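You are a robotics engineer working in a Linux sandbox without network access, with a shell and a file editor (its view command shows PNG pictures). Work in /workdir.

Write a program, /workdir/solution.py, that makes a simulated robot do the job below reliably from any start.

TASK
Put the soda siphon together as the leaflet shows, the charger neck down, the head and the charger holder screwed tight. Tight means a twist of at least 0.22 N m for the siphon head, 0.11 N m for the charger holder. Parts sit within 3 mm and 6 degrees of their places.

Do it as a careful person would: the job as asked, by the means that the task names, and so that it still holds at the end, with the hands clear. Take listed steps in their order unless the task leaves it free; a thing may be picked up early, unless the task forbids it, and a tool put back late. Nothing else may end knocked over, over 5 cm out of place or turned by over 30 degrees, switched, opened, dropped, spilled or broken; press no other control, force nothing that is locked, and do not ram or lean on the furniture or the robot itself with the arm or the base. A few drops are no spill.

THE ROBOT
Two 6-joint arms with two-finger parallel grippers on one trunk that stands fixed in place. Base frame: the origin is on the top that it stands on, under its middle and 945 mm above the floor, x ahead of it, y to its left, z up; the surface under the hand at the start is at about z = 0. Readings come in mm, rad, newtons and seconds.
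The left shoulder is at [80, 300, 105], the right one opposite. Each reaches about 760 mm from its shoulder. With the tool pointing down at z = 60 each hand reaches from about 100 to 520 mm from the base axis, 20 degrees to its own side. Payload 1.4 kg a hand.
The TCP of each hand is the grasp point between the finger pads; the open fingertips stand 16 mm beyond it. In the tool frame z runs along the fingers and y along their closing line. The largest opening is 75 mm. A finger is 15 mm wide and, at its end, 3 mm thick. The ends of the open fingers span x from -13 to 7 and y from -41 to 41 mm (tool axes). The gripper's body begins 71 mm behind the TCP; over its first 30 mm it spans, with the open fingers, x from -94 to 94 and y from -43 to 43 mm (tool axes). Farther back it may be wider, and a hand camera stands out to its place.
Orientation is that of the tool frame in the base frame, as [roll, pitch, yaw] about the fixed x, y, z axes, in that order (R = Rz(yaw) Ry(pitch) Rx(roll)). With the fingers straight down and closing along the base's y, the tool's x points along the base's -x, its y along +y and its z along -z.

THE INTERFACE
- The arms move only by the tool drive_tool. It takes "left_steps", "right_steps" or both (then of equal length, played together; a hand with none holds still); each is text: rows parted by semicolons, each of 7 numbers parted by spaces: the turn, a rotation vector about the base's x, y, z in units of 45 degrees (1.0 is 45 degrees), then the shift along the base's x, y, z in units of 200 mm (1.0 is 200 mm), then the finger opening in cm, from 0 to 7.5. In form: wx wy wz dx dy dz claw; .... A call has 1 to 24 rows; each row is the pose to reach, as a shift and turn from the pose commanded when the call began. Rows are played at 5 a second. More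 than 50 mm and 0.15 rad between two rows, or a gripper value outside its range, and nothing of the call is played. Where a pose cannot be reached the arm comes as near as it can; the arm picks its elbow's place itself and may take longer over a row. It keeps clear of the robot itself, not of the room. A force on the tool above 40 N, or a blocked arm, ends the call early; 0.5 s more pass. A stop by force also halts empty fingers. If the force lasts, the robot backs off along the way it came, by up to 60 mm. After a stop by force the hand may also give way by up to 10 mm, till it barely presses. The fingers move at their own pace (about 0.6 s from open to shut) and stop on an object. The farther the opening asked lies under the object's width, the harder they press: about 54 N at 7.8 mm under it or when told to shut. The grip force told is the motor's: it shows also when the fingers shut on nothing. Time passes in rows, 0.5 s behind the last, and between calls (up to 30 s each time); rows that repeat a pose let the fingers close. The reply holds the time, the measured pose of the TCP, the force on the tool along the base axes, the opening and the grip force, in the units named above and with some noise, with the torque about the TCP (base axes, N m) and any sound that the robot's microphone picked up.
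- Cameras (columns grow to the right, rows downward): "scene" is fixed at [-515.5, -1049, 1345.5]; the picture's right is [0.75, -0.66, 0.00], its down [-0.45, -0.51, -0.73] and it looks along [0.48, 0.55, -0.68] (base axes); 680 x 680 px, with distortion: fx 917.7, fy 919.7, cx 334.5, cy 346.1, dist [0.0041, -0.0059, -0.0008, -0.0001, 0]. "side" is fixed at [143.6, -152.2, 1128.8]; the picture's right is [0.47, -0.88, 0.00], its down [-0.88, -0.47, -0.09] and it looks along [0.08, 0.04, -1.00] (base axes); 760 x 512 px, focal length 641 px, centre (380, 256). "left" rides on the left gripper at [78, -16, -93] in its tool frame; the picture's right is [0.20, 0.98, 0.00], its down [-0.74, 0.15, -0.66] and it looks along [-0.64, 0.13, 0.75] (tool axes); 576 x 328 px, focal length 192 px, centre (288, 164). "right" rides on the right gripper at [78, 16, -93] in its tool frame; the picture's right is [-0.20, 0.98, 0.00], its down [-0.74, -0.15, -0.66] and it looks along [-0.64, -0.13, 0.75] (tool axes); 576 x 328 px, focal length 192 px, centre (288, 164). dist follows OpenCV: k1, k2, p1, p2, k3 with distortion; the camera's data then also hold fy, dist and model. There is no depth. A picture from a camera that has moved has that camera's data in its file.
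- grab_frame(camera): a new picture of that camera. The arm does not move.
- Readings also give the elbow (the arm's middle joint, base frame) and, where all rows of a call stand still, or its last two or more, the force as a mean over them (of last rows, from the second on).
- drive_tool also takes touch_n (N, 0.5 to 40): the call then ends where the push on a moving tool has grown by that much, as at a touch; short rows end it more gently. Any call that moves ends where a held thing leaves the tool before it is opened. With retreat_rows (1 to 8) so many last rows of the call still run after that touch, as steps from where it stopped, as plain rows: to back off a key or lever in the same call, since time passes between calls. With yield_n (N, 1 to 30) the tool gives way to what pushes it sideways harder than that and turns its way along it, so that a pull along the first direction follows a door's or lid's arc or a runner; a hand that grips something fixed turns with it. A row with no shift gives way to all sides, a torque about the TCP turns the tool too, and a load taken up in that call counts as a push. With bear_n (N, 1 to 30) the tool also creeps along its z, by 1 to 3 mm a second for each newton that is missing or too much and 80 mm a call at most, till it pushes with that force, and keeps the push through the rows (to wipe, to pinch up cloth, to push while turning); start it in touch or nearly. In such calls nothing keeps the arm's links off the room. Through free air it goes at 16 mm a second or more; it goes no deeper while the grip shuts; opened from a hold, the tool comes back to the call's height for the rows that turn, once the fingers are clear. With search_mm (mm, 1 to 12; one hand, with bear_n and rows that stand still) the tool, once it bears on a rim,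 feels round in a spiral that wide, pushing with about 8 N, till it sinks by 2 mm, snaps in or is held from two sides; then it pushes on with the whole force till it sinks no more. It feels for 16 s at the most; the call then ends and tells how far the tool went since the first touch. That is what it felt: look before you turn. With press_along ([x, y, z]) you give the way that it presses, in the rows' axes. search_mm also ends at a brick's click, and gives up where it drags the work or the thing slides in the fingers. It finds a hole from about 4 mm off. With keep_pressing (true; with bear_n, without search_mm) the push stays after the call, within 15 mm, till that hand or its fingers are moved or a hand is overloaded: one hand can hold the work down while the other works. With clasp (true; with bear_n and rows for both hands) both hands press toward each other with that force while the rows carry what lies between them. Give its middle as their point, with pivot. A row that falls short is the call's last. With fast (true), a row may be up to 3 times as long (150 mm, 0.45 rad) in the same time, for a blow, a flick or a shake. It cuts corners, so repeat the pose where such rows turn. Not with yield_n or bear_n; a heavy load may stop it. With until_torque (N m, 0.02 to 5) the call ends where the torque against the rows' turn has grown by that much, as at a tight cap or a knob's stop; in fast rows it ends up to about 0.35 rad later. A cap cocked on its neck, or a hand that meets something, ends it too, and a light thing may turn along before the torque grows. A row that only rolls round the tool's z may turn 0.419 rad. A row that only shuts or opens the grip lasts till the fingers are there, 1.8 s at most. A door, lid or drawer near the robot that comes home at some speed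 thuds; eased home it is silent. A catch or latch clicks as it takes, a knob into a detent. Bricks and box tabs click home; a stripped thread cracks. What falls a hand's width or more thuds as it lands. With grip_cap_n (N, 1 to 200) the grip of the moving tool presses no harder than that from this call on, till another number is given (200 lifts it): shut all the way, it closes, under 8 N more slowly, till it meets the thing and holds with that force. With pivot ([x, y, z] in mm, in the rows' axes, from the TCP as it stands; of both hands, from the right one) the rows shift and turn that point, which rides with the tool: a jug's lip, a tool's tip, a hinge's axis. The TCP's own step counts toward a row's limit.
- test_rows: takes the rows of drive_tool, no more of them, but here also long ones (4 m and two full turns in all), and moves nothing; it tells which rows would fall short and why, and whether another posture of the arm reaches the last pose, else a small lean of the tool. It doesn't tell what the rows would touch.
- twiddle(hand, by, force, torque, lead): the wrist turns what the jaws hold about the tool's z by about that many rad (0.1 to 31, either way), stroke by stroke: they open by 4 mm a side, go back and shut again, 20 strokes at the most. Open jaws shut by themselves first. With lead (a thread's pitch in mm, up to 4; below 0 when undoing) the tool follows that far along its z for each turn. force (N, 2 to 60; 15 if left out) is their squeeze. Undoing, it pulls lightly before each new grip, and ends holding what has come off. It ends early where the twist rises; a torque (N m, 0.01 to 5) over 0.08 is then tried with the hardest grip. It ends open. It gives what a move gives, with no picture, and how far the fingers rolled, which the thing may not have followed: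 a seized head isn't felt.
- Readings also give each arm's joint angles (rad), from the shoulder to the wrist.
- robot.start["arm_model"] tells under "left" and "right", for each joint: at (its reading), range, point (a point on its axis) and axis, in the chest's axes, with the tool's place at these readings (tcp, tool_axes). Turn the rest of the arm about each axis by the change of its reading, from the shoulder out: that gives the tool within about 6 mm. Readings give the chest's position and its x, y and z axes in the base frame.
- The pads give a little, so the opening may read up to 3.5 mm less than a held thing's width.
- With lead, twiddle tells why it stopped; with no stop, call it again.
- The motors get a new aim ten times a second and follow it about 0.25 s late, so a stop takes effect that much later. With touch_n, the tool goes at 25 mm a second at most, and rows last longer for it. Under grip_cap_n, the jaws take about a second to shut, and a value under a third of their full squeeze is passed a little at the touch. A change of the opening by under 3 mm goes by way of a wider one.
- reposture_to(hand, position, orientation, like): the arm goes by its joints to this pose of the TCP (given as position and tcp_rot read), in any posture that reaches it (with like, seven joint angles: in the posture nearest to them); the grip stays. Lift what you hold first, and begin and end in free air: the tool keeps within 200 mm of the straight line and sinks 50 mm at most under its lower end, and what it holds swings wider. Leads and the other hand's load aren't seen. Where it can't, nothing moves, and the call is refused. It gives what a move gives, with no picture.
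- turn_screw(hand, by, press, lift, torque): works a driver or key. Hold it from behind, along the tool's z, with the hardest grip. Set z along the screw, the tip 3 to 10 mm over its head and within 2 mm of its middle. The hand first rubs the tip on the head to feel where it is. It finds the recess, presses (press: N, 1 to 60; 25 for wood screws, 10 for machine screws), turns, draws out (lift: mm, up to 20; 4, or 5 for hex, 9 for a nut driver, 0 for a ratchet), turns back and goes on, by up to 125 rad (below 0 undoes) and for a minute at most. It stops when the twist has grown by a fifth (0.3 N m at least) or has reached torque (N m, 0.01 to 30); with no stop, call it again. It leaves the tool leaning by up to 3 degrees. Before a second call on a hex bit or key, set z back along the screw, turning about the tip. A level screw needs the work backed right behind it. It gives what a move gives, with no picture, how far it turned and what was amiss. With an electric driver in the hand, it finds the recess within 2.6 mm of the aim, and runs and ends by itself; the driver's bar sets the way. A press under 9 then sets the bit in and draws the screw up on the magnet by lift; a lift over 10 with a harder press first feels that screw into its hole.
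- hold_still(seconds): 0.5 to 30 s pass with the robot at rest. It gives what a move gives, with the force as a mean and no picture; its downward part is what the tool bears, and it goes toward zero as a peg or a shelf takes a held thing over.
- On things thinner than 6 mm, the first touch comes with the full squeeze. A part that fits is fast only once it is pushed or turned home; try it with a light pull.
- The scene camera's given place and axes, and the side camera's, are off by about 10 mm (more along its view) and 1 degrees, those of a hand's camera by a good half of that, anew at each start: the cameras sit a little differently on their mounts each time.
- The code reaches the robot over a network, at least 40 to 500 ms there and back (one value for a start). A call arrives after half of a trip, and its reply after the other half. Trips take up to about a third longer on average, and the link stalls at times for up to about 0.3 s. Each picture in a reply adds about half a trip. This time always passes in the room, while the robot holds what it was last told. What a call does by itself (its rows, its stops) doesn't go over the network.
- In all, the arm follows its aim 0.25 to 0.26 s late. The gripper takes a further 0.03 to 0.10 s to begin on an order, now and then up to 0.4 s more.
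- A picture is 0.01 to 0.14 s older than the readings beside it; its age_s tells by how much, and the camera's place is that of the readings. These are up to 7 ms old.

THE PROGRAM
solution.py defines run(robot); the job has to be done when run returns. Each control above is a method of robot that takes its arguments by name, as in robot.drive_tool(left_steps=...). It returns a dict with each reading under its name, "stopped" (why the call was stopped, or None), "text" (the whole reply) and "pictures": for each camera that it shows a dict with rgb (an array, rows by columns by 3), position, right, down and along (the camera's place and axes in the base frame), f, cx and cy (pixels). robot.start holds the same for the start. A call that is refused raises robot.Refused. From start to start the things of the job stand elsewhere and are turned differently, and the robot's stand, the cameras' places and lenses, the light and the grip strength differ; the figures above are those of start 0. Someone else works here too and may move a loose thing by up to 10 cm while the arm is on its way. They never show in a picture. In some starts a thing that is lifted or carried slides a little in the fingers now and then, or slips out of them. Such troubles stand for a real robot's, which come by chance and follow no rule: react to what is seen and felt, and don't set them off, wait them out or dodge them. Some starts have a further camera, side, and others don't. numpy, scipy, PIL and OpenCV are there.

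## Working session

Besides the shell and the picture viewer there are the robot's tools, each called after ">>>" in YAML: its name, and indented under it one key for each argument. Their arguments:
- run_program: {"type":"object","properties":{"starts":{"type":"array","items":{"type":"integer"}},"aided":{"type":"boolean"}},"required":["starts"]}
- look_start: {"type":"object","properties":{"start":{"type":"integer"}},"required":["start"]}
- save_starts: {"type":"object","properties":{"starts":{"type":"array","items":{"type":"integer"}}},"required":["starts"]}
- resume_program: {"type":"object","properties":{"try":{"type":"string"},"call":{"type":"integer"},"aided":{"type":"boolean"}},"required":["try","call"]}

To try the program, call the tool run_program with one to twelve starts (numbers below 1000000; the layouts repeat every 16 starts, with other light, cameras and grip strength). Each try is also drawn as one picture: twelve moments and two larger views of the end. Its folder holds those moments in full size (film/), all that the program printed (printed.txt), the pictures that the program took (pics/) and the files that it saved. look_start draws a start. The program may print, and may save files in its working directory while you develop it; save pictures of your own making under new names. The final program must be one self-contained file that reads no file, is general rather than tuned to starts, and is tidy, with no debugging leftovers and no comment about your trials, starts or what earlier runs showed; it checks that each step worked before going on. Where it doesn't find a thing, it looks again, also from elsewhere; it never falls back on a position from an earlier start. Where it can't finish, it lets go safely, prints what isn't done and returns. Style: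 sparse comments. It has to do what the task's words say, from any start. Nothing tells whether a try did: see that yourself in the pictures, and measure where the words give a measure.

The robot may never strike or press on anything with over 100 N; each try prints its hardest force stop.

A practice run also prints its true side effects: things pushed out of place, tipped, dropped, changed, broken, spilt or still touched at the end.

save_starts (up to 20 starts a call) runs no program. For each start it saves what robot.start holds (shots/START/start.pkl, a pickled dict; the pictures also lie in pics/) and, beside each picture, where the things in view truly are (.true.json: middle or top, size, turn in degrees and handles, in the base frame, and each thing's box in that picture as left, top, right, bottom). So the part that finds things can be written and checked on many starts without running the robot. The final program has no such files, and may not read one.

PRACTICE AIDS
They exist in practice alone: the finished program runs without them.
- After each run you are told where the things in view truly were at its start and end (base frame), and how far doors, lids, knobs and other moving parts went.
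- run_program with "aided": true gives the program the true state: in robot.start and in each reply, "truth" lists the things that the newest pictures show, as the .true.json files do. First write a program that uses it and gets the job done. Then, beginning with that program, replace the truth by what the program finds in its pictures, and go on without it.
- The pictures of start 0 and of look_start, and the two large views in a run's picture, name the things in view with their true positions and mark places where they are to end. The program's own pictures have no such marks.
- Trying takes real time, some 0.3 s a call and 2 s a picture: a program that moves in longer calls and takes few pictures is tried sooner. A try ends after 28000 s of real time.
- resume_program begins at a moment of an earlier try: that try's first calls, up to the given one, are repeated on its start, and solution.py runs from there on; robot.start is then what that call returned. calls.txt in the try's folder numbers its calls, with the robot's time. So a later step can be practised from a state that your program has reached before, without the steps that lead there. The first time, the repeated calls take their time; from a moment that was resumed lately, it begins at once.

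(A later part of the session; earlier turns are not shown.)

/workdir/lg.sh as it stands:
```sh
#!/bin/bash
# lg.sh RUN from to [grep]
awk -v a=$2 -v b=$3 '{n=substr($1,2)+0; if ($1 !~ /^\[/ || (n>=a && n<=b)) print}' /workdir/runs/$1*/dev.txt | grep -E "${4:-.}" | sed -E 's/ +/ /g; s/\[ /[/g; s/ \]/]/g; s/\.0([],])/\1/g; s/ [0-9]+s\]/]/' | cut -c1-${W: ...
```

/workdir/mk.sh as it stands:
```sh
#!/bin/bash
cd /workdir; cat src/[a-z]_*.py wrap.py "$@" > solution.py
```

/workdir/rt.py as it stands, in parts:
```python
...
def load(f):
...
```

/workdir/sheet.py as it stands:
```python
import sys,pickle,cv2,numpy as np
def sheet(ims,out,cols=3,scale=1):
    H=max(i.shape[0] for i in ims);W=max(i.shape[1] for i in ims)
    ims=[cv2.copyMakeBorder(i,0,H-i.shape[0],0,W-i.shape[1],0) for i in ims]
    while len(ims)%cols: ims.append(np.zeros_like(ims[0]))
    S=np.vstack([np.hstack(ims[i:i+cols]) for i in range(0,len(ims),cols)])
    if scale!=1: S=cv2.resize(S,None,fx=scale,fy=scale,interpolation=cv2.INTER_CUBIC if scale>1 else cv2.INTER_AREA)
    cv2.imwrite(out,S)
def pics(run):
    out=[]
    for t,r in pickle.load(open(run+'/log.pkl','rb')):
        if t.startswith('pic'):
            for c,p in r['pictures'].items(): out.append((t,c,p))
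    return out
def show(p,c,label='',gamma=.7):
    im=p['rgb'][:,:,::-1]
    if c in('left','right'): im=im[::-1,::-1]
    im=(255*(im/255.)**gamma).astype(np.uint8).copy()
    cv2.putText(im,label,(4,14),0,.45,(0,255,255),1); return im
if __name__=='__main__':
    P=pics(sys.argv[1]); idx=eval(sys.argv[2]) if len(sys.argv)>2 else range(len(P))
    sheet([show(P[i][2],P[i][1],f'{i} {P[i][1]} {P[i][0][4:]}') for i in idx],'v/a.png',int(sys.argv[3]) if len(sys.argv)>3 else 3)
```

```bash
cd /workdir; ls runs | tail -30; for d in runs/016_*; do echo == $d; grep -E "DROP|FOUND|MISSING|TROUBLE|SEAT|END" $d/dev.txt | cut -c1-220; done
```

```text
014_start168
014_start170
014_start171
014_start172
015_start177
015_start178
015_start179
015_start180
015_start181
015_start182
015_start183
015_start184
015_start185
015_start187
016_start192
016_start193
016_start199
016_start202
016_start204
016_start205
016_start206
016_start207
m0_1
m10_1
m12_1
m13_1
m14_1
m1_1
m5_1
m9_1
== runs/016_start192
[68 297s] DROP measuring sleeve row 1 15 at [172.   21.1 134. ] low 105
[70 302s] TROUBLE travel the measuring sleeve slipped out of the left hand
[79 340s] FOUND measuring sleeve [173.6  21.   29.6] [0. 0. 1.] true [183.0, 17.0, 30.0] 0 scatter 2 bottle 188
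[116 426s] SEAT measuring sleeve dz -0.2 top off [0.9 0.1] lean [ 0.1 -0.5]
[133 469s] DROP riser tube row 3 8 at [247.8   9.  289.3] low 206
[135 473s] TROUBLE travel the riser tube slipped out of the right hand
[144 502s] FOUND riser tube [156.9 -59.6  11.4] [ 0.2 -1.   0. ] true [219.0, -66.0, 46.0] 113 scatter 114 bottle 177
[146 510s] SEAT measuring sleeve dz 0.7 top off [0.5 0.3] lean [-0.9  0.4]
[150 526s] TROUBLE approach the riser tube is not where it was
[162 577s] FOUND riser tube [221.1 -65.3  13.1] [-0.5 -0.8  0. ] true [219.0, -66.0, 46.0] 113 scatter 79 bottle 112
[164 587s] SEAT measuring sleeve dz 0.5 top off [0.6 0.4] lean [-0.8  0.4]
[252 803s] SEAT riser tube dz -0.2 top off [-0.1  0.8] lean [-0.4 -1.5]
[268 843s] DROP siphon head row 3 12 at [394.5  55.5 196.8] low 165
[270 848s] TROUBLE travel the siphon head slipped out of the left hand
[289 912s] FOUND siphon head [345.6 -26.5  22.6] [ 0.9 -0.2 -0.2] true [336.0, -20.0, 32.0] 180 scatter 95 bottle 48
[301 981s] TROUBLE travel no clear way for the left arm
[301 1007s] TROUBLE travel no clear way for the left arm
[301 1026s] TROUBLE travel no clear way for the left arm
[301 1043s] TROUBLE travel no clear way for the left arm
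[301 1062s] TROUBLE travel no clear way for the left arm
[301 1077s] TROUBLE travel no clear way for the left arm
[301 1098s] TROUBLE travel no clear way for the left arm
[301 1114s] TROUBLE travel no clear way for the left arm
[301 1134s] TROUBLE travel no clear way for the left arm
[305 1198s] END t=628 cpu=299
== runs/016_start193
[74 318s] DROP measuring sleeve row 4 9 at [333.7  -5.4 236. ] low 207
[76 324s] TROUBLE travel the measuring sleeve slipped out of the left hand
[85 361s] FOUND measuring sleeve [359.9  45.9  13.7] [1.  0.1 0.1] true [352.0, 52.0, 13.0] 84 scatter 58 bottle 55
[185 618s] SEAT measuring sleeve dz -0.9 top off [0.3 0.1] lean [ 0.1 -1. ]
[199 655s] DROP riser tube row 10 13 at [298.9   0.3 317.1] low 234
[201 661s] TROUBLE travel the riser tube slipped out of the right hand
[219 726s] FOUND riser tube [300.3  18.4   9.7] [-1.   0.1  0.1] true [290.0, 21.0, 9.0] 86 scatter 18 bottle 47
[247 838s] SEAT measuring sleeve dz 0.6 top off [ 0.1 -0.4] lean [0.1 0.3]
[345 1109s] SEAT riser tube dz 0.2 top off [-0.7  0.9] lean [-1.   0.6]
[358 1143s] DROP siphon head row 3 12 at [139.4  57.4 201.3] low 170
[360 1147s] TROUBLE travel the siphon head slipped out of the left hand
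[369 1179s] FOUND siphon head [ 9.8 95.5 21.8] [-0.6  0.8 -0.1] true [-4.0, 87.0, 22.0] 97 scatter 135 bottle 288
[371 1188s] SEAT riser tube dz -0.6 top off [-0. -0.] lean [-0.   1.2]
[454 1420s] SEAT siphon head dz 1.3 top off [-1.2 -0.5] lean [-0.4 -0.1]
[533 1949s] SEAT siphon head dz -0.8 top off [-0.1 -0.8] lean [-0.5  1.2]
[545 1981s] DROP charger row 3 11 at [255.1 125.6 236.8] low 205
[547 1987s] TROUBLE travel the charger slipped out of the left hand
[556 2012s] FOUND charger [292.7 115.    8.6] [ 0.7 -0.7  0. ] true [275.0, 117.0, 9.0] 90 scatter 39 bottle 163
[604 2122s] SEAT charger dz 2.1 top off [ 0.6 -0.4] lean [ 0.1 -0.1]
[617 2159s] DROP charger holder row 9 11 at [261.6 -82.1 331.6] low 299
[619 2165s] TROUBLE travel the charger holder slipped out of the right hand
[637 2218s] FOUND charger holder [ 297.3 -169.2   16.7] [ 0. -1. -0.] true [293.0, -161.0, 17.0] 90 scatter 94 bottle 128
[639 2226s] SEAT charger dz 0.7 top off [ 0.9 -1.8] lean [ 0.4 -1.6]
[711 2413s] SEAT charger holder dz 0.9 top off [-1.2  0.2] lean [-1.5  2.1]
[779 2739s] SEAT charger holder dz 0.5 top off [ 0.2 -1.1] lean [-0.3  0.5]
[780 2745s] END t=1494 cpu=320
== runs/016_start199
[42 212s] DROP measuring sleeve row 5 11 at [347.9 -43.7 242.8] low 215
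[44 218s] TROUBLE travel the measuring sleeve slipped out of the right hand
[53 254s] FOUND measuring sleeve [348.2 -25.6  29.5] [-0.  0.  1.] true [351.0, -30.0, 30.0] 0 scatter 18 bottle 78
[105 398s] SEAT measuring sleeve dz -0.4 top off [-0.3  0.4] lean [ 0.3 -0.4]
[119 434s] DROP riser tube row 10 13 at [393.2 -42.4 309. ] low 224
[121 442s] TROUBLE travel the riser tube slipped out of the left hand
[130 473s] FOUND riser tube [284.3 -52.3   8.6] [-1.  -0.2  0.1] true [288.0, -57.0, 9.0] 86 scatter 109 bottle 90
[132 482s] SEAT measuring sleeve dz 0.2 top off [0.4 0.5] lean [0.4 0.2]
[165 543s] TROUBLE approach the left hand does not get round the riser tube
[170 562s] SEAT measuring sleeve dz 0.1 top off [0.5 0.3] lean [0.4 0.4]
[292 908s] SEAT riser tube dz -0.0 top off [-0.4 -1.3] lean [-1.3 -0.9]
[305 943s] DROP siphon head row 12 14 at [ 363.7 -133.2  271.6] low 240
[307 951s] TROUBLE travel the siphon head slipped out of the right hand
[366 1174s] FOUND siphon head [ 282.9 -447.2   20.5] [-0.3  0.9 -0.1] true [282.0, -446.0, 22.0] 97 scatter 324 bottle 353
[368 1182s] SEAT riser tube dz -0.0 top off [-0.4  0. ] lean [-0.   1.3]
[429 1360s] SEAT siphon head dz -1.1 top off [-0.2 -0.3] lean [-0.  -0.2]
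[503 1896s] SEAT siphon head dz -1.1 top off [ 0.7 -0.8] lean [0.1 0.4]
[518 1936s] DROP charger row 3 12 at [387.6  80.2 231.9] low 200
[520 1943s] TROUBLE travel the charger slipped out of the left hand
[565 2104s] FOUND charger [-29.   68.5   9.1] [-0.2 -1.   0. ] true [-23.0, 68.0, 9.0] 90 scatter 417 bottle 421
[565 2105s] TROUBLE mount neither hand can take the charger to its place
[565 2107s] TROUBLE mount neither hand can take the charger to its place
[565 2109s] TROUBLE mount neither hand can take the charger to its place
[565 2111s] TROUBLE mount neither hand can take the charger to its place
[565 2113s] TROUBLE mount neither hand can take the charger to its place
[565 2115s] TROUBLE mount neither hand can take the charger to its place
[565 2115s] END t=1250 cpu=241
== runs/016_start202
[41 209s] DROP measuring sleeve row 6 9 at [256.8 127.4 250.1] low 221
[43 215s] TROUBLE travel the measuring sleeve slipped out of the left hand
[52 248s] FOUND measuring sleeve [248.3 149.4  13.8] [ 0.4 -0.9  0.1] true [239.0, 143.0, 14.0] 84 scatter 24 bottle 87
[146 456s] SEAT measuring sleeve dz 0.4 top off [ 0.  -0.3] lean [-1.1  0.4]
[162 496s] DROP riser tube row 6 9 at [214.3 112.  318.4] low 235
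[164 503s] TROUBLE travel the riser tube slipped out of the right hand
[178 556s] FOUND riser tube [257.2  23.1   6.7] [ 0.9 -0.5  0.1] true [242.0, 18.0, 9.0] 86 scatter 99 bottle 44
[180 564s] SEAT measuring sleeve dz -0.3 top off [ 0.2 -0.1] lean [-0.1 -0.2]
[260 760s] SEAT riser tube dz -0.1 top off [1. 0.] lean [ 0.6 -1. ]
[265 782s] TROUBLE approach the siphon head is not where it was
[272 813s] FOUND siphon head [ 183.5 -158.8   31.6] [0. 0. 1.] true [172.0, -158.0, 32.0] 0 scatter 0 bottle 240
[274 821s] SEAT riser tube dz -1.5 top off [0.6 0.4] lean [ 0.4 -3.1]
[291 856s] DROP siphon head row 14 16 at [280.2  51.8 261.8] low 230
[293 866s] TROUBLE travel the siphon head slipped out of the left hand
[321 953s] FOUND siphon head [ 264.6 -221.4   18.9] [-1.  -0.2 -0.1] true [255.0, -224.0, 22.0] 97 scatter 274 bottle 284
[323 961s] SEAT riser tube dz -1.1 top off [0.1 0.4] lean [ 0.1 -1.9]
[324 965s] TROUBLE mount neither hand can take the siphon head to its place
[326 973s] SEAT riser tube dz -1.2 top off [-0.1  0. ] lean [ 1.5 -1.5]
[327 978s] TROUBLE mount neither hand can take the siphon head to its place
[329 988s] SEAT riser tube dz -0.4 top off [0.1 0. ] lean [-0.4  0.9]
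[330 993s] TROUBLE mount neither hand can take the siphon head to its place
[332 1005s] SEAT riser tube dz -1.7 top off [0.1 0. ] lean [ 1.8 -2.2]
[333 1011s] TROUBLE mount neither hand can take the siphon head to its place
[335 1019s] SEAT riser tube dz -0.8 top off [0.2 0. ] lean [-0.8  0.6]
[336 1024s] TROUBLE mount neither hand can take the siphon head to its place
[338 1031s] SEAT riser tube dz -0.7 top off [0.4 0.2] lean [-1.  0.]
[339 1037s] TROUBLE mount neither hand can take the siphon head to its place
[339 1037s] END t=661 cpu=175
== runs/016_start204
[39 207s] DROP measuring sleeve row 6 16 at [231.9 350.5 250.1] low 221
[41 213s] TROUBLE travel the measuring sleeve slipped out of the left hand
[51 250s] FOUND measuring sleeve [236.4 359.1  13.7] [1.  0.1 0.1] true [238.0, 354.0, 14.0] 84 scatter 10 bottle 192
[198 603s] SEAT measuring sleeve dz -0.2 top off [-0.4 -0.1] lean [-0.1  0.3]
[213 636s] DROP riser tube row 8 11 at [356.  217.6 307.4] low 223
[215 642s] TROUBLE travel the riser tube slipped out of the left hand
[233 704s] FOUND riser tube [280.2 239.3   8.5] [-1.  -0.1  0.1] true [280.0, 237.0, 9.0] 86 scatter 79 bottle 69
[235 712s] SEAT measuring sleeve dz -0.3 top off [-0.1  0.1] lean [0.  0.5]
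[356 1009s] SEAT riser tube dz -0.2 top off [1.4 0.1] lean [ 1.  -0.1]
[371 1043s] DROP siphon head row 11 18 at [271.1 136.1 306.2] low 276
[372 1046s] TROUBLE travel stopped in row 10 (left hand): the held thing left the tool; the commanded pose is now the measured one
[381 1077s] FOUND siphon head [381.3 -99.7  22.7] [-0.9 -0.4 -0.1] true [381.0, -98.0, 22.0] 97 scatter 260 bottle 296
[383 1084s] SEAT riser tube dz -0.3 top off [0.  0.5] lean [-1.3  0.5]
[449 1220s] SEAT siphon head dz -2.8 top off [-0.2  0.3] lean [-0.8 -0.5]
[532 1693s] SEAT siphon head dz -1.4 top off [0.9 0.9] lean [ 1.  -0.9]
[536 1705s] TROUBLE approach the charger is not where it was
[542 1730s] FOUND charger [352.4 306.9  66.2] [0.  0.4 0.9] true [353.0, 315.0, 68.0] 0 scatter 0 bottle 119
[558 1763s] DROP charger row 9 11 at [333.9 190.9 299.3] low 267
[560 1771s] TROUBLE travel the charger slipped out of the left hand
[569 1792s] SEAT charger dz -0.4 top off [-1.   2.8] lean [-2.6  3.3]
[588 1827s] DROP charger holder row 5 11 at [232.8 127.6 266.9] low 234
[590 1833s] TROUBLE travel the charger holder slipped out of the left hand
[599 1858s] FOUND charger holder [246.5 131.6  16.7] [ 1.  -0.1  0. ] true [248.0, 132.0, 17.0] 90 scatter 14 bottle 103
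[607 1885s] TROUBLE mount the charger has come off
[613 1904s] SEAT charger dz -0.0 top off [-0.7  3.8] lean [-1.2  3.2]
[619 1926s] SEAT charger dz -2.3 top off [-1.5  3.8] lean [-2.9  3.2]
[823 2418s] SEAT charger holder dz 1.1 top off [ 1.  -0.1] lean [0.1 0.3]
[915 2836s] SEAT charger holder dz -0.6 top off [ 0.7 -0.6] lean [-1.3  1.1]
[916 2839s] END t=1441 cpu=300
== runs/016_start205
[47 244s] TROUBLE travel the bottle slipped out of the right hand
[77 490s] FOUND bottle [126.7 162.7  90. ] [0. 0. 1.] true [135.0, 166.0, 90.0] 0 scatter 0 bottle 0
[130 629s] DROP measuring sleeve row 3 11 at [277.4  87.6 197.8] low 169
[132 635s] TROUBLE travel the measuring sleeve slipped out of the left hand
[146 701s] FOUND measuring sleeve [253.7  62.9  13.7] [1.  0.1 0.1] true [262.0, 62.0, 14.0] 84 scatter 34 bottle 125
[236 922s] SEAT measuring sleeve dz -0.2 top off [2.1 0.1] lean [-0.1  2.5]
[250 954s] DROP riser tube row 7 9 at [346.8 144.1 307.3] low 223
[252 961s] TROUBLE travel the riser tube slipped out of the left hand
[270 1019s] FOUND riser tube [363.8  38.4   8.8] [-0.8 -0.6  0.1] true [368.0, 33.0, 9.0] 86 scatter 107 bottle 93
[272 1030s] SEAT measuring sleeve dz -1.6 top off [-1.  -0.2] lean [-0.9  0.6]
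[358 1224s] SEAT riser tube dz -0.2 top off [ 0.4 -0.4] lean [-1.  -0.3]
[372 1257s] DROP siphon head row 7 12 at [282.2  69.7 267.4] low 236
[374 1263s] TROUBLE travel the siphon head slipped out of the left hand
[513 1829s] TROUBLE locate the siphon head is nowhere to be seen
[513 1829s] MISSING siphon head [-38.0, -343.0, 22.0] 97
[665 2471s] TROUBLE locate the siphon head is nowhere to be seen
[665 2471s] MISSING siphon head [-38.0, -343.0, 22.0] 97
[816 3065s] TROUBLE locate the siphon head is nowhere to be seen
[816 3065s] MISSING siphon head [-38.0, -343.0, 22.0] 97
[839 3144s] FOUND siphon head [613.9 182.1  26.4] [ 0.1 -1.  -0.1] true [-38.0, -343.0, 22.0] 97 scatter 350 bottle 265
[841 3151s] SEAT riser tube dz -1.3 top off [-0.4 -0.1] lean [-1.2  0.8]
[845 3164s] TROUBLE approach the siphon head is not where it was
[913 3462s] FOUND siphon head [ -35.3 -357.9   23.7] [ 0.9  0.4 -0.1] true [-38.0, -343.0, 22.0] 97 scatter 533 bottle 623
[915 3471s] SEAT riser tube dz -1.6 top off [-0.7 -0.4] lean [-0.4  1.4]
[916 3476s] TROUBLE mount neither hand can take the siphon head to its place
[918 3485s] SEAT riser tube dz -0.7 top off [-0.7 -0.6] lean [-1.3  2.2]
[919 3490s] TROUBLE mount neither hand can take the siphon head to its place
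[921 3498s] SEAT riser tube dz -0.9 top off [-0.6  0.1] lean [-1.1  1.2]
[922 3502s] TROUBLE mount neither hand can take the siphon head to its place
[924 3509s] SEAT riser tube dz -1.1 top off [-0.6 -0.2] lean [-1.   0.8]
[925 3515s] TROUBLE mount neither hand can take the siphon head to its place
[927 3521s] SEAT riser tube dz -1.1 top off [-0.3 -0.4] lean [-1.   1.4]
[928 3526s] TROUBLE mount neither hand can take the siphon head to its place
[930 3534s] SEAT riser tube dz -0.6 top off [-0.5 -0.1] lean [-1.9  1.3]
[931 3539s] TROUBLE mount neither hand can take the siphon head to its place
[931 3539s] END t=2632 cpu=787
== runs/016_start206
[65 262s] DROP measuring sleeve row 14 16 at [334.    2.9 239.4] low 210
[67 272s] TROUBLE travel the measuring sleeve slipped out of the left hand
[97 404s] FOUND measuring sleeve [175.8 160.9  29.5] [0. 0. 1.] true [185.0, 162.0, 30.0] 0 scatter 224 bottle 231
[137 494s] SEAT measuring sleeve dz -0.2 top off [0.2 0.1] lean [-0.7  0.2]
[148 522s] DROP riser tube row 12 18 at [289.4 160.5 353.9] low 269
[150 531s] TROUBLE travel the riser tube slipped out of the left hand
[159 560s] FOUND riser tube [279.1  76.6   8.6] [-0.  -1.   0.1] true [285.0, 75.0, 9.0] 86 scatter 84 bottle 101
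[161 570s] SEAT measuring sleeve dz 0.6 top off [0.4 0.4] lean [-1.   0.6]
[275 850s] SEAT riser tube dz -0.1 top off [-0.  -0.3] lean [-0.4  0.4]
[288 885s] DROP siphon head row 9 11 at [310.8 -13.2 270.9] low 239
[290 893s] TROUBLE travel the siphon head slipped out of the left hand
[339 1061s] FOUND siphon head [  47.3 -217.4   22.1] [-1. -0. -0.] true [471.0, -630.0, 22.0] 97 scatter 333 bottle 363
[341 1069s] SEAT riser tube dz -2.0 top off [ 0.2 -0. ] lean [-0.5 -1.6]
[342 1089s] TROUBLE travel no clear way for the right arm
[344 1102s] SEAT riser tube dz -0.2 top off [0. 0.] lean [-0.8  1.3]
[345 1124s] TROUBLE travel no clear way for the right arm
[347 1138s] SEAT riser tube dz -1.1 top off [ 0.2 -0.2] lean [ 1.8 -1.4]
[348 1159s] TROUBLE travel no clear way for the right arm
[350 1171s] SEAT riser tube dz -2.0 top off [0.1 0. ] lean [-0.7 -1.5]
[351 1189s] TROUBLE travel no clear way for the right arm
[353 1203s] SEAT riser tube dz -1.5 top off [ 0.  -0.2] lean [ 0.5 -2. ]
[354 1220s] TROUBLE travel no clear way for the right arm
[356 1234s] SEAT riser tube dz -1.3 top off [ 0.2 -0.1] lean [ 0.8 -2.6]
[357 1250s] TROUBLE travel no clear way for the right arm
[357 1250s] END t=750 cpu=275
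== runs/016_start207
[43 206s] DROP measuring sleeve row 10 12 at [248.2  28.1 253.1] low 224
[45 215s] TROUBLE travel the measuring sleeve slipped out of the left hand
[54 237s] SEAT measuring sleeve dz 2.5 top off [-1.6 -0.4] lean [ 2.7 -1.4]
[67 266s] DROP riser tube row 5 10 at [222.2  88.  329.9] low 245
[69 272s] TROUBLE travel the riser tube slipped out of the left hand
[84 325s] FOUND riser tube [128.5  89.3   9.9] [-1.   0.   0.1] true [131.0, 85.0, 9.0] 86 scatter 94 bottle 120
[92 357s] TROUBLE mount the measuring sleeve has come off
[116 418s] TROUBLE pick the right hand has not got the measuring sleeve
[142 479s] TROUBLE pick the left hand has not got the measuring sleeve
[170 613s] FOUND measuring sleeve [ 239.8 -201.3   13.8] [-0.  -1.   0.1] true [240.0, -200.0, 13.0] 84 scatter 229 bottle 213
[170 619s] TROUBLE mount neither hand can take the measuring sleeve to its place
[170 626s] TROUBLE mount neither hand can take the measuring sleeve to its place
[170 632s] TROUBLE mount neither hand can take the measuring sleeve to its place
[170 636s] TROUBLE mount neither hand can take the measuring sleeve to its place
[170 641s] TROUBLE mount neither hand can take the measuring sleeve to its place
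[170 646s] TROUBLE mount neither hand can take the measuring sleeve to its place
[170 646s] END t=399 cpu=136
```

```bash
cd /workdir; ./lg.sh 016_start207 43 56; cat ovm.py pv.py rt.py; python3 ovm.py 016_start207:47-54
```

```text
[43] see l sleeve True q0.64 n145 sh [-0.6 0.1 0.1] rot [0.1 -0.1 -0.] est [461.3 51.8 64.4] [-0.1 0.] true [459, 44, 64] 1
[43] >> insert left t=108
[43] DROP measuring sleeve row 10 12 at [248.2 28.1 253.1] low 224
[44] drive l 12 d [-245.6 -32.9 168.2] w30 P [212.9 11.2 265.9] F [0.9 -0.7 1.2] Tz -0.03 -0.03 g 39.9 0.0 SND heard: thud
[45] drive l 2 d [0. 0. 0.] w0 P [212.4 11.6 265.4] F [0. -0.1 0.1] Tz -0.01 0.0 g 0.0 27.7 
[45] TROUBLE travel the measuring sleeve slipped out of the left hand
[45] >> mount sleeve True t=115
[46] drive l 1 d [-0.2 1.6 1.2] w0 P [212.4 11.7 265.4] F [0.4 0.8 -0.1] Tz 0.02 -0.03 g 0.0 27.6 
[47] drive l 2 d [0. 0. 0.] w0 P [212.6 11.8 265.2] F [0.7 -0.3 0.] Tz 0.01 0.01 g 59.7 0.0 
[48] drive l 3 d [-10.2 17.1 45.8] w0 P [202.2 31. 311.8] F [0.3 1.8 -2.1] Tz 0.0 0.0 g 59.7 0.1 
[49] drive l 11 d [79.6 289.7 -9.2] w61 P [280.5 318.5 302.2] F [0.1 -0.6 2.2] Tz 0.0 -0.03 g 75.0 0.0 
[49] >> seated sleeve 130.30 t=122
[50] drive l 11 d [-120.8 -245.7 -127.3] w42 P [159.6 76.3 174.6] F [-0.7 0.1 -1.2] Tz 0.0 -0.01 g 75.0 0.0 
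[51] see l bottle True q0.73 n257 sh [2.7 0.9 4.1] rot [-1.2 -0.1 0.] est [222.3 14.9 90.] [0.2 0.] true [222, 10, 90] 0
[51] see l sleeve True q0.60 n48 sh [0.7 1. -8.4] rot [1. 0.3 -0.] est [222.6 15.6 151.8] [0.2 -0.9] true [240, -200, 13] 84
[52] drive l 10 d [120.9 250.3 128.7] w43 P [280.4 322.9 300.7] F [0.5 -0.7 -2.4] Tz -0.04 -0.03 g 75.0 0.1 
[53] drive r 13 d [-50.3 263.4 -118.2] w80 P [228.7 -70.1 181.4] F [0.2 -1.3 -1.7] Tz -0.01 -0.03 g 75.0 0.1 
[54] see r bottle True q0.69 n244 sh [0.6 -0.2 2.7] rot [1. -0.4 -0.] est [222.2 14.3 90.1] [0.1 -0.] true [222, 10, 90] 0
[54] see r sleeve True q0.54 n63 sh [-2.7 -5.2 3.4] rot [1.8 2.8 -0.] est [219.8 14.7 162.3] [2.8 -1.5] true [240, -200, 13] 84
[54] SEAT measuring sleeve dz 2.5 top off [-1.6 -0.4] lean [2.7 -1.4]
[54] << seated True
[54] >> mount tube False t=133
[55] drive r 12 d [49.7 -261. 121.] w80 P [279.2 -329. 298.4] F [0.4 0.8 -1.7] Tz 0.0 -0.03 g 75.0 0.0 
[55] >> pick left tube 165/55 az-22 t=137
[55] >> approach left tube 165/55 az-22 t=137
[56] drive l 5 d [-76.5 -141.2 -79.5] w25 P [203.4 183. 223.] F [0.8 -0.1 1.3] Tz -0.04 -0.03 g 56.6 0.0 
import sys,glob,cv2
from sheet import sheet
ims=[]
for a in sys.argv[1:]:
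    run,ids=a.split(':'); F=sorted(glob.glob(f'runs/{run}/ov/*.jpg'))
    for i in ids.split(','):
        lo,hi=(int(x) for x in (i.split('-')*2)[:2] ) if '-' in i else (int(i),)*2
        ims+=[cv2.imread(f) for f in F if lo<=int(f[-8:-4])<=hi]
sheet(ims[:15],'v/a.png',3,1)
# pv.py RUN:i,j ... zoomed hand pictures
import pickle,cv2,sys,glob,numpy as np
from sheet import sheet
ims=[]
for a in sys.argv[1:]:
    run,ids=a.split(':'); f=open(glob.glob(f'runs/{run}*')[0]+'/calls.pkl','rb'); C=[]
    try:
        while 1: C.append(pickle.load(f))
    except EOFError: pass
    for i in map(int,ids.split(',')):
        for j in range(i,i+6):
            if C[j][0]=='grab_frame':
                p=list(C[j][2]['pictures'].values())[0]['rgb'][::-1,::-1,::-1]; p=(255*(p/255.)**.7).astype(np.uint8); im=cv2.resize(p[60:300,160:420],None,fx=2.2,fy=2.2,interpolation=cv2.INTER_CUBIC); cv2.putText(im,f'{run[-3:]}:{j}',(4,18),0,.6,(0,255,255),1); ims.append(im); break
sheet(ims,'v/a.png',3,1)
from mc import *
def load(f):
    d=pickle.load(open(f,'rb')); w=world(2); by={p.name:p for p in w.parts}
    for p,v in zip(w.parts,d['parts']): vars(p).update(v)
    for p,v in zip(w.boxes,d['boxes']): vars(p).update(v)
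    w.fitted={by[n]:z for n,z in d['fitted'].items()}; vars(w.bottle).update(stacked(w.fitted)); w.to_do=[p for p in w.to_do if p not in w.fitted]
    for a,v in zip(w.arms,d['arms']):
        vars(a).update(v); a.part=by.get(a.part); a.grip=a.grip and Grip(**a.grip)
        if a.part: a.part.arm=a
    return w,getattr(w,d['arm']),d['goal']
if __name__=='__main__':
    w,arm,goal=load(sys.argv[1]); L=arm.part.balls() if arm.part else None
    for n,q in (('start',arm.q),('goal',goal)):
        g=w.gaps(arm,q,load=L); print(n,q/DEG,forward(q,arm.side)[0],'room %.2f'%arm.solve(*forward(q,arm.side))[1],'gap %.1f ball'%g.min(),g.argmin(),g.round())
    print('bottle',w.bottle.p,'other',w.other(arm).pose()[0])
    for i in range(3):
        t=time.time()
        try: print(len(w.route(arm,goal)),time.time()-t)
        except Trouble as e: print(e,time.time()-t)
```

```bash
cd /workdir; python3 - <<'E'
import pickle,cv2,numpy as np,glob
from sheet import sheet
def calls(run):
    f=open(glob.glob(f'runs/{run}*')[0]+'/calls.pkl','rb'); C=[]
    try:
        while 1: C.append(pickle.load(f))
    except EOFError: pass
    return C
ims=[]
for run,ids in (('016_start207',(51,54)),('016_start199',(105,132,170)),('016_start202',(180,))):
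    C=calls(run)
    for j in ids:
        p=list(C[j][2]['pictures'].values())[0]['rgb'][::-1,::-1,::-1]; p=(255*(p/255.)**.7).astype(np.uint8)
        o=cv2.imread(f'runs/{run}/ov/{j:04d}.jpg')
        im=np.hstack([cv2.resize(x[90:230,238:338],None,fx=3,fy=3,interpolation=cv2.INTER_CUBIC) for x in (p,o)]); cv2.putText(im,f'{run[-3:]}:{j}',(4,18),0,.6,(0,255,255),1); ims.append(im)
sheet(ims,'v/a.png',3,1)
E
```

```text
(no output)
```

View /workdir/v/a.png

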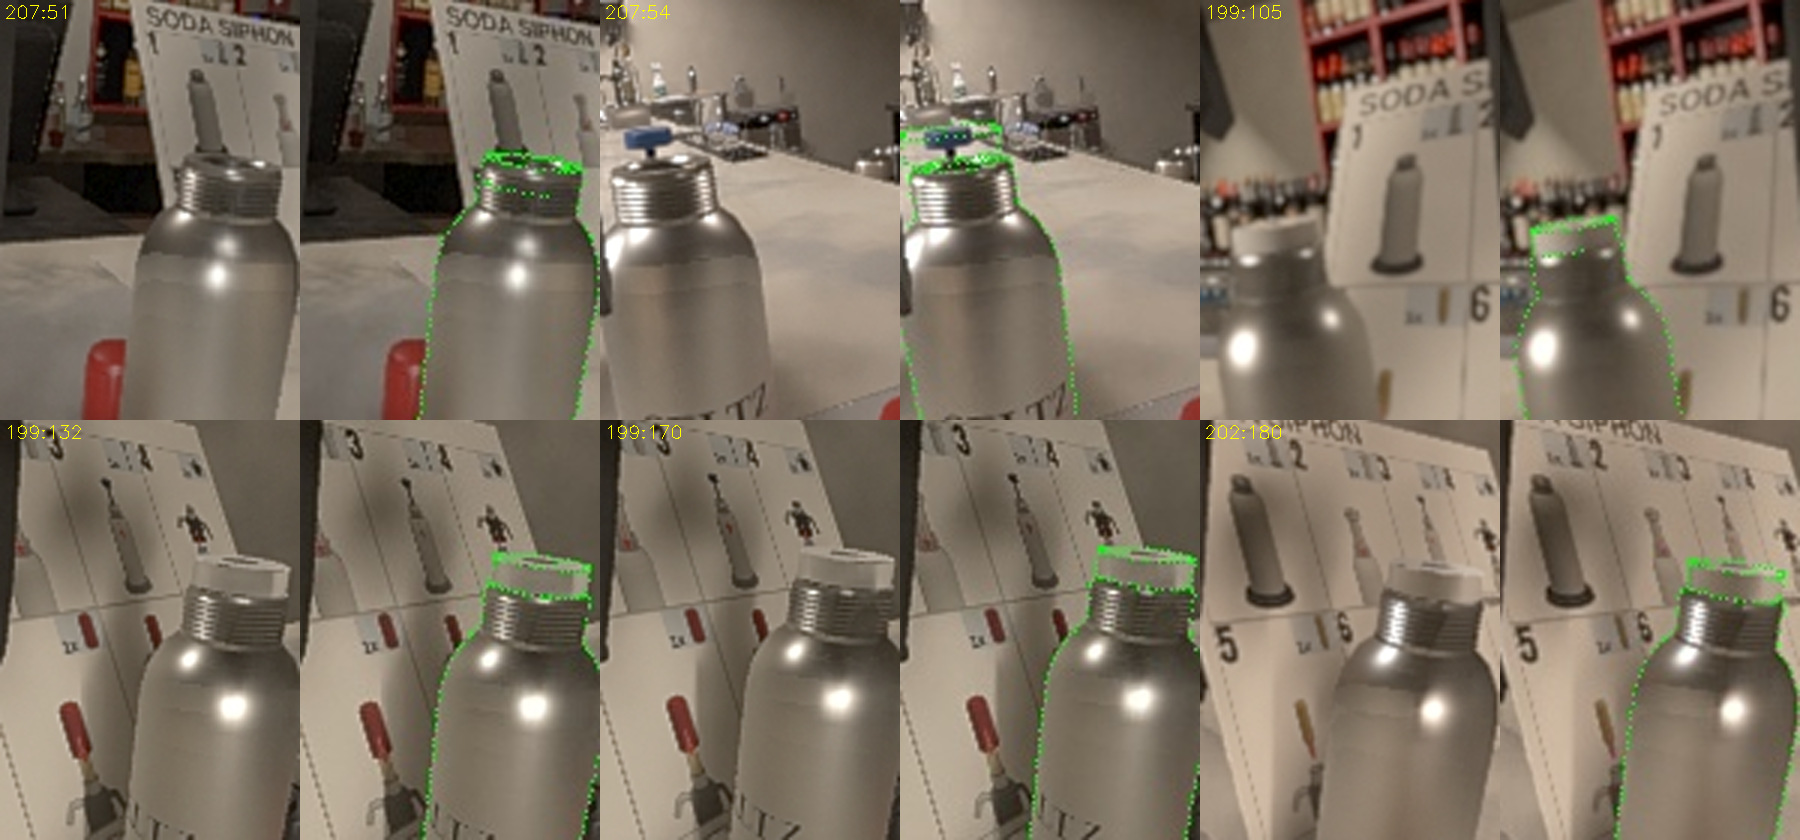

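```bash
cd /workdir; ./lg.sh 016_start204 558 620 "see|SEAT|seated|TROUBLE|DROP|FOUND"
```

```text
[558] see l charger True q0.59 n73 sh [-3.9 4. -3.4] rot [2. 0.4 0.3] est [351.8 313.4 112.] [-8.3 7.7] true [351, 313, 116] 1
[558] DROP charger row 9 11 at [333.9 190.9 299.3] low 267
[560] TROUBLE travel the charger slipped out of the left hand
[564] >> seated charger 217.50 t=921
[566] see l bottle True q0.68 n256 sh [0.2 2.5 -2.5] rot [-0.7 0.6 -0.] est [331.5 189.4 91.7] [-0.7 -0.1] true [331, 187, 90] 0
[566] see l charger True q0.52 n36 sh [1.3 3. -4.1] rot [0. -2.5 -0.] est [329.7 190.1 248.2] [-3.2 -0.2] true [332, 195, 251] 24
[569] see r bottle True q0.71 n263 sh [0.2 2.5 -3.7] rot [0.4 0.7 0.] est [331.8 188.4 91.8] [-0.6 -0.2] true [331, 187, 90] 0
[569] see r charger True q0.68 n36 sh [1.5 4.3 -1.] rot [-2.3 -2.7 -0.] est [330.1 189.1 251.1] [-3.2 3.1] true [332, 195, 251] 24
[569] SEAT charger dz -0.4 top off [-1. 2.8] lean [-2.6 3.3]
[569] << seated True
[572] see l holder True q0.71 n109 sh [1.5 -2.7 3.4] rot [-1.2 -2.5 0.] est [198.2 104.5 32.9] [0.1 0.2] true [199, 103, 33] 0
[575] see l holder True q0.70 n124 sh [-1. -2.4 -0.1] rot [0.1 -0.5 -0.] est [197.8 102.8 32.9] [0. 0.1] true [199, 103, 33] 0
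[580] see l holder True q0.77 n142 sh [-3.4 0.7 1.4] rot [-0.5 -1.9 0.] est [195.8 103.4 32.9] [-0.1 0.2] true [199, 103, 33] 0
[584] see l holder True q0.74 n144 sh [-2. -0.5 -0.5] rot [-0.3 -1.3 0.] est [195. 102.9 32.9] [-0.2 0.2] true [199, 103, 33] 0
[586] see l holder True q0.78 n101 sh [-0.7 0.2 0.8] rot [-0.2 -2. 0.] est [195.2 102.9 33.5] [-1.6 0.5] true [199, 103, 33] 0
[588] see l holder True q0.80 n101 sh [-1.6 0.4 0.4] rot [-0.5 -0.7 -0.] est [193.3 103.1 72.5] [-2.3 0.9] true [197, 104, 71] 0
[588] DROP charger holder row 5 11 at [232.8 127.6 266.9] low 234
[590] TROUBLE travel the charger holder slipped out of the left hand
[599] see l holder True q0.90 n57 sh [5.9 0.8 -3.2] rot [-0. -3.5 -5.6] est [247.5 131.3 16.7] [57. -5.3]
[599] see l holder True q0.84 n63 sh [-1.9 0.7 0.8] rot [0.2 1.6 -0.7] est [246.5 131.6 16.7] [57. -5.9]
[599] FOUND charger holder [246.5 131.6 16.7] [1. -0.1 0.] true [248, 132, 17] 90 scatter 14 bottle 103
[599] >> seated charger 217.50 t=982
[601] see l bottle True q0.73 n245 sh [-0.3 -0.1 -2.2] rot [-0.6 0.2 -0.] est [331.2 188.6 91.7] [-0.5 -0.] true [331, 187, 90] 0
[601] see l charger True q0.54 n39 sh [-0.2 2.5 -6.2] rot [4.1 -1.9 0.] est [330.4 190. 246.2] [-2.8 -3.7] true [332, 195, 251] 24
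[604] see r bottle True q0.73 n241 sh [3.2 1.8 -3.1] rot [0.5 0.3 0.] est [331.6 187.6 91.8] [-0.5 -0.1] true [331, 187, 90] 0
[604] see r charger True q0.71 n38 sh [3. 0.6 -1.2] rot [-0.7 -3.6 0.] est [331.9 186.8 250.8] [-4. 1.] true [332, 195, 251] 24
[607] see l bottle True q0.77 n132 sh [0.5 0.1 -0.7] rot [0.1 -1.1 -0.] est [330.9 188.1 91.9] [-0.6 -0.1] true [331, 187, 90] 0
[607] see l charger True q0.49 n53 sh [-2.7 9.8 -0.3] rot [9.6 -4. -0.1] est [326.3 196.7 251.] [-3.3 -9.] true [332, 195, 251] 24
[607] << seated False
[607] TROUBLE mount the charger has come off
[608] >> seated charger 217.50 t=1003
[610] see l bottle True q0.70 n243 sh [0.7 1.8 -0.5] rot [-0.5 0.2 -0.] est [331.6 185.7 91.8] [-0.6 0.] true [331, 187, 90] 0
[610] see l charger True q0.46 n36 sh [0.1 2.5 -3.4] rot [-0.6 -2.1 -0.] est [330. 187.5 248.6] [-2.7 0.6] true [332, 195, 251] 24
[613] see r bottle True q0.75 n249 sh [1.1 2.2 -2.9] rot [0.3 0.3 0.] est [331.7 185.5 91.9] [-0.5 0.] true [331, 187, 90] 0
[613] see r charger True q0.62 n36 sh [1.4 6.6 -0.9] rot [-1.7 -0.9 -0.] est [330.1 187.5 251.5] [-1.7 3.2] true [332, 195, 251] 24
[613] SEAT charger dz -0.0 top off [-0.7 3.8] lean [-1.2 3.2]
[613] << seated True
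[614] >> seated charger 217.50 t=1017
[616] see l bottle True q0.73 n248 sh [-0.7 1.6 -0.4] rot [-0.6 -0.1 -0.] est [331.7 185.5 91.9] [-0.5 0.1] true [331, 187, 90] 0
[616] see l charger True q0.46 n39 sh [-0.9 1.8 -5.4] rot [6. -2.3 0.] est [330.8 187.1 246.7] [-3.5 -5.4] true [332, 195, 251] 24
[619] see r bottle True q0.74 n245 sh [2.7 1.6 -4.1] rot [0.1 0.3 0.] est [331.7 185. 92.] [-0.5 0.1] true [331, 187, 90] 0
[619] see r charger True q0.76 n34 sh [2.5 10.6 -3.3] rot [-1.5 -3.5 -0.] est [330.2 187.2 249.4] [-3.4 3.3] true [332, 195, 251] 24
[619] SEAT charger dz -2.3 top off [-1.5 3.8] lean [-2.9 3.2]
[619] << seated True
```

```bash
cd /workdir; ./lg.sh 016_start192 268 305 | grep -v "^\[2[78].\] *see"; cat mc.py; ./mk.sh; OMP_NUM_THREADS=1 python3 rt.py runs/016_start192/route301.pkl
```

```text
[268] see l head True q0.67 n142 sh [0.2 -0.4 0.2] rot [-1.9 -0.6 0.] est [380.9 31.5 64.4] [0.8 -0.7] true [390, 30, 65] 1
[268] >> insert left t=508
[268] DROP siphon head row 3 12 at [394.5 55.5 196.8] low 165
[269] drive l 5 d [4.6 30.6 164.3] w6 P [395. 58.6 270.5] F [-1.1 -0.3 -1.5] Tz -0.03 0.03 g 32.9 0.0 SND heard: thud
[270] drive l 2 d [0. 0. 0.] w0 P [394.2 58.8 273.6] F [-0.5 0.2 -0.8] Tz 0.01 0.0 g 0.0 0.8 
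[270] TROUBLE travel the siphon head slipped out of the left hand
[270] >> mount head True t=514
[271] drive l 1 d [0.6 -1.2 -1.4] w0 P [394.5 58.6 273.7] F [-0.8 0.7 -0.5] Tz 0.0 0.01 g 0.0 0.7 
[272] drive l 2 d [0. 0. 0.] w0 P [394.3 58.3 273.6] F [-0.6 0.8 0.6] Tz -0.03 0.01 g 52.6 0.1 
[273] drive l 3 d [-9.6 32.3 36.1] w0 P [386.6 90.1 304.9] F [-0.4 -0.2 -0.2] Tz 0.03 -0.01 g 52.6 0.0 
[274] drive l 11 d [-96.3 240.8 -4.7] w71 P [291. 331.3 306.3] F [0.3 -0.2 1.8] Tz -0.01 0.02 g 74.6 0.1 
[274] >> locate head t=520
[275] drive l 15 d [76. -324.5 -121.7] w98 P [366.1 10. 185.8] F [-0.1 -0.2 1.] Tz -0.04 -0.03 g 74.6 0.0 
[277] drive l 20 d [-43.1 157. -64.5] w123 P [322.7 165.1 117.6] F [2.2 -1. 1.5] Tz 0.01 -0.01 g 74.6 0.0 
[279] drive l 11 d [-33.1 167.7 185.3] w59 P [287.5 331.9 302.] F [-0.1 -1.4 -1.9] Tz 0.06 0.02 g 74.6 0.0 
[279] << find (head)
[280] drive r 14 d [-21.6 383.2 -170.6] w28 P [267.9 52.2 147.1] F [-0.9 -3.1 -1.5] Tz 0.04 0.0 g 74.7 0.0 
[282] drive r 4 d [-9.9 48.3 -17.4] w22 P [258.8 101. 129.4] F [-0.4 -4.7 -1.9] Tz 0.02 0.0 g 74.7 0.0 
[284] drive r 14 d [32.8 -431.5 188.4] w42 P [290.7 -327.4 316.9] F [1. 0.2 2.8] Tz -0.01 0.01 g 74.7 0.0 
[284] << find (head)
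[285] drive r 9 d [-31.1 281.7 -135.3] w31 P [261.2 -47.5 178.7] F [1.5 2. 1.6] Tz 0.03 -0.03 g 74.7 0.1 
[287] drive r 12 d [-6.1 107.6 -26.6] w62 P [254.2 59.3 154.5] F [-2.2 -3.8 -2.1] Tz 0.01 0.0 g 74.7 0.1 
[289] drive r 14 d [36.7 -389. 161.9] w70 P [289.3 -326.7 314.] F [-0.9 0.2 -0.6] Tz -0.03 0.0 g 74.7 0.1 
[289] << find ()
[289] FOUND siphon head [345.6 -26.5 22.6] [0.9 -0.2 -0.2] true [336, -20, 32] 180 scatter 95 bottle 48
[289] >> pick left bottle 183/50 az-52 t=563
[289] >> approach left bottle 183/50 az-52 t=563
[290] drive l 11 d [27.6 -376.9 -62.6] w53 P [316.7 -41.8 240.8] F [0.6 -0.3 1.] Tz 0.01 0.0 g 62.7 0.0 
[291] see l bottle True q0.70 n146 sh [0.1 0.4 0.2] rot [-0.3 0. -0.] est [333.9 -72.5 90.1] [0.1 0.1] true [344, -72, 90] 0
[292] drive l 6 d [15. -19. -35.7] w0 P [331.8 -62.3 209.5] F [-0.5 0. 0.7] Tz 0.01 0.0 g 62.7 0.0 
[293] see l bottle True q0.70 n183 sh [0.2 -0.4 0.5] rot [0.3 0.3 -0.] est [334. -72.8 90.1] [0.1 0.1] true [344, -72, 90] 0
[294] drive l 4 d [7.4 -9.9 -20.8] w0 P [339.1 -72.3 188.] F [0.5 0.1 0.5] Tz 0.02 0.01 g 62.7 0.2 
[295] drive l 1 d [-0.2 -0.7 -0.8] w0 P [338.7 -72.7 187.9] F [0.2 0. -0.5] Tz 0.02 0.0 g 62.7 0.1 
[296] see l bottle True q0.67 n214 sh [0.2 0.5 0.9] rot [0.1 0.1 0.] est [334.2 -72.4 90.1] [0.1 0.1] true [344, -72, 90] 0
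[297] drive l 2 d [0. 0. 0.] w0 {'grip_cap_n': 200} P [339.3 -72.8 186.8] F [-0.3 1.9 0.5] Tz -0.01 -0.03 g 34.6 54.0 
[298] see l bottle True q0.68 n152 sh [0.7 -0. 0.1] rot [0.6 0.4 0.] est [334.4 -71.3 90.4] [0.3 -0.4] true [344, -72, 90] 0
[299] drive l 5 d [1.2 -0.4 39.4] w0 P [333.3 -63.9 189.7] F [-0.8 1.5 -7.9] Tz 0.02 0.02 g 34.6 53.6 
[300] drive l 4 d [3.5 -4.7 25.1] w4 P [332.7 -64. 196.8] F [-1.2 1.8 -8.4] Tz 0.0 0.01 g 34.2 52.7 
[301] see l bottle True q0.70 n165 sh [2. -2.7 -0.5] rot [-7. -5.8 -0.1] est [328.6 -62.9 99.1] [-0.6 0.2] true [338, -64, 98] 2
[301] >> put_down left [410. 75. 0.] [0. 0. 1.] t=590
[301] TROUBLE travel no clear way for the left arm
[301] >> mount head True t=590
[301] >> put_down left [330. -160. 0.] [0. 0. 1.] t=590
[301] TROUBLE travel no clear way for the left arm
[301] >> mount head True t=590
[301] >> put_down left [290. -160. 0.] [0. 0. 1.] t=590
[301] TROUBLE travel no clear way for the left arm
[301] >> mount head True t=590
[301] >> put_down left [330. -160. 0.] [0. 0. 1.] t=590
[301] TROUBLE travel no clear way for the left arm
[301] >> mount head True t=590
[301] >> put_down left [330. -160. 0.] [0. 0. 1.] t=590
[301] TROUBLE travel no clear way for the left arm
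[301] >> mount head True t=590
[301] >> put_down left [290. -160. 0.] [0. 0. 1.] t=590
[301] TROUBLE travel no clear way for the left arm
[301] >> clear_away t=590
[301] >> put_down left [210. -120. 0.] [0. 0. 1.] t=590
[301] TROUBLE travel no clear way for the left arm
[301] >> put_down left [250. -120. 0.] [0. 0. 1.] t=590
[301] TROUBLE travel no clear way for the left arm
[301] >> put_down left [330. -160. 0.] [0. 0. 1.] t=590
[301] TROUBLE travel no clear way for the left arm
[301] >> let_go left t=590
[302] drive l 4 d [-9.8 15.1 -52.4] w10 P [329.8 -60.4 187.5] F [-2. 1.6 -4.3] Tz -0.02 0.0 g 34.2 53.6 
[303] drive l 2 d [0. 0. 0.] w0 P [331.9 -63.3 193.1] F [0.3 -0.4 0.2] Tz 0.03 -0.01 g 62.3 0.1 
[304] drive l 3 d [-14.8 18.3 40.8] w1 P [318.9 -47. 233.4] F [0.2 0.6 -1.4] Tz -0.01 0.02 g 62.3 0.0 
[304] << let_go bottle
[305] drive l 12 d [-29.6 378.3 67.6] w53 P [288.4 334.4 304.9] F [0. -0.3 -0.9] Tz 0.03 0.02 g 74.7 0.0 
[305] END t=628 cpu=299
# how often can a dropped part be taken?  mc.py N [code]
import pickle,glob,sys,json,time
exec(''.join(open(f).read() for f in sorted(glob.glob('/workdir/src/[a-z]_*.py'))))
np.set_printoptions(precision=1,suppress=True,linewidth=220)
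NM={'siphon bottle':'bottle','measuring sleeve':'sleeve','riser tube':'riser','gas charger':'charger','siphon head':'head','charger holder':'holder'}
def world(N):
    st=pickle.load(open(f'/workdir/shots/{N}/start.pkl','rb')); T={}
    for f in glob.glob(f'/workdir/shots/{N}/pics/000_*.true.json'):
        for t in json.load(open(f))['things']: T[NM.get(t['name'],t['name'])]=t
    class R: start=st
    w=Job(R)
    for k in NM.values(): getattr(w,k).p=np.r_[T[k]['centre'][:2],round(T[k]['foot_top_z'][0])].astype(float)
    w.riser.shown,w.charger.shown=(47,999),(17,999)
    w.block.p=np.array(T['parts block']['centre'],float); w.block.R=turn(UP*T['parts block']['yaw']*DEG)
    x,y=T['leaflet']['centre'][:2]; yaw=(T['leaflet']['yaw']+90)*DEG; board=BOARD@turn(yaw*UP).T+[x,y,0]
    w.leaflet.R=turn(yaw*UP)@basis(unit(BOARD[3]-BOARD[0]),[0,-1,0]); w.leaflet.p=board.mean(0)+40*w.leaflet.R[:,2]
    for a in w.arms: a.read=w.parked(a)
    return w
def cases(n,seed=0):
    rng=np.random.default_rng(seed)
    for i in range(n):
        N=[2,3,4,6,7,8,9,10,15,2][i//5%10]; w=world(N); k=i%5; part=w.parts[1+k]
        for p in w.parts[1:1+k]: w.stack(p,FITS[p.name].home); w.to_do.pop(0)
        t=rng.uniform(0,1); m=across(part.p*(1-t)+w.bottle.p*t+rng.normal(size=3)*55,UP); az=rng.uniform(0,2*np.pi); d=level(rng.uniform(0,2*np.pi)); part.shown=WHOLE
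        foot,part.axis=part.shape.lying(az)
        for s in range(300):
            part.p=foot+m+d*s*2; zs=np.linspace(2,part.shape.height-2,12); X=part.p+zs[:,None]*part.axis
            G=[(o.gap(X)-part.shape.radius_at(zs)).min() for o in w.solids(part)]
            if min(G)>0: break
        o=w.solids(part)[np.argmin(G)]; yield i,N,w,part,getattr(o,'name','block' if o is w.block else 'leaflet'),min(G)
if __name__=='__main__':
    C=Counter()
    for i,N,w,part,near,g in cases(int(sys.argv[1])):
        takes=w.takes(part); best=max(t.merit for t in takes.values()); C[part.name,'ok' if best>.3 else 'tight' if best>0 else 'no']+=1
        if best<=0: print(i,N,part.name,part.at(part.shape.height/2),part.axis,near,'%.0f'%g,'bottle %.0f'%norm((part.at(part.shape.height/2)-w.bottle.p)[:2]))
    print(sorted(C.items()))
start [53.9  9.1 87.5 39.7 90.8  0.7] [324.7 -59.3 193.3] room 0.75 gap -43.1 ball 55 [ 51. 109. 163. 216. 215. 214. 215. 221. 225. 229. 237. 243. 194. 224. 172. 197. 222. 192. 216. 242. 216. 238. 238. 208. 219. 250. 245. 240. 226. 213. 184. 244. 196. 230. 217. 231. 211. 214. 214. 209. 209. 201. 201.
 189. 197. 186. 188.  -8.  -3. -15. -31. -12.  -6.  -5.   0. -43. -43. -36. -27. -17.  -6.   6.  18.  31.  44. 147. 168. 184. 197.]
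goal [59.4 33.2 47.6 56.  89.4 -0.2] [ 327.6 -156.4  219.3] room 0.29 gap 35.0 ball 47 [ 51. 101. 148. 181. 171. 169. 188. 203. 218. 234. 219. 178. 109. 133.  78. 104. 131. 100. 125. 149. 124. 146. 171. 115. 127. 173. 180. 189. 198. 207. 204. 150. 104. 166. 125. 146. 113. 160. 128. 151. 124. 160. 133.
 155. 129. 161. 136.  35.  35.  35.  35.  35.  35.  35.  35.  35.  46.  60.  74.  87. 101. 114. 128. 142. 143. 139. 138. 133. 129.]
bottle [123.1   1.2 137.2] other [ 279.  -328.4  298.8]
no clear way for the left arm 15.533432006835938
no clear way for the left arm 12.974099159240723
no clear way for the left arm 15.098984479904175
```

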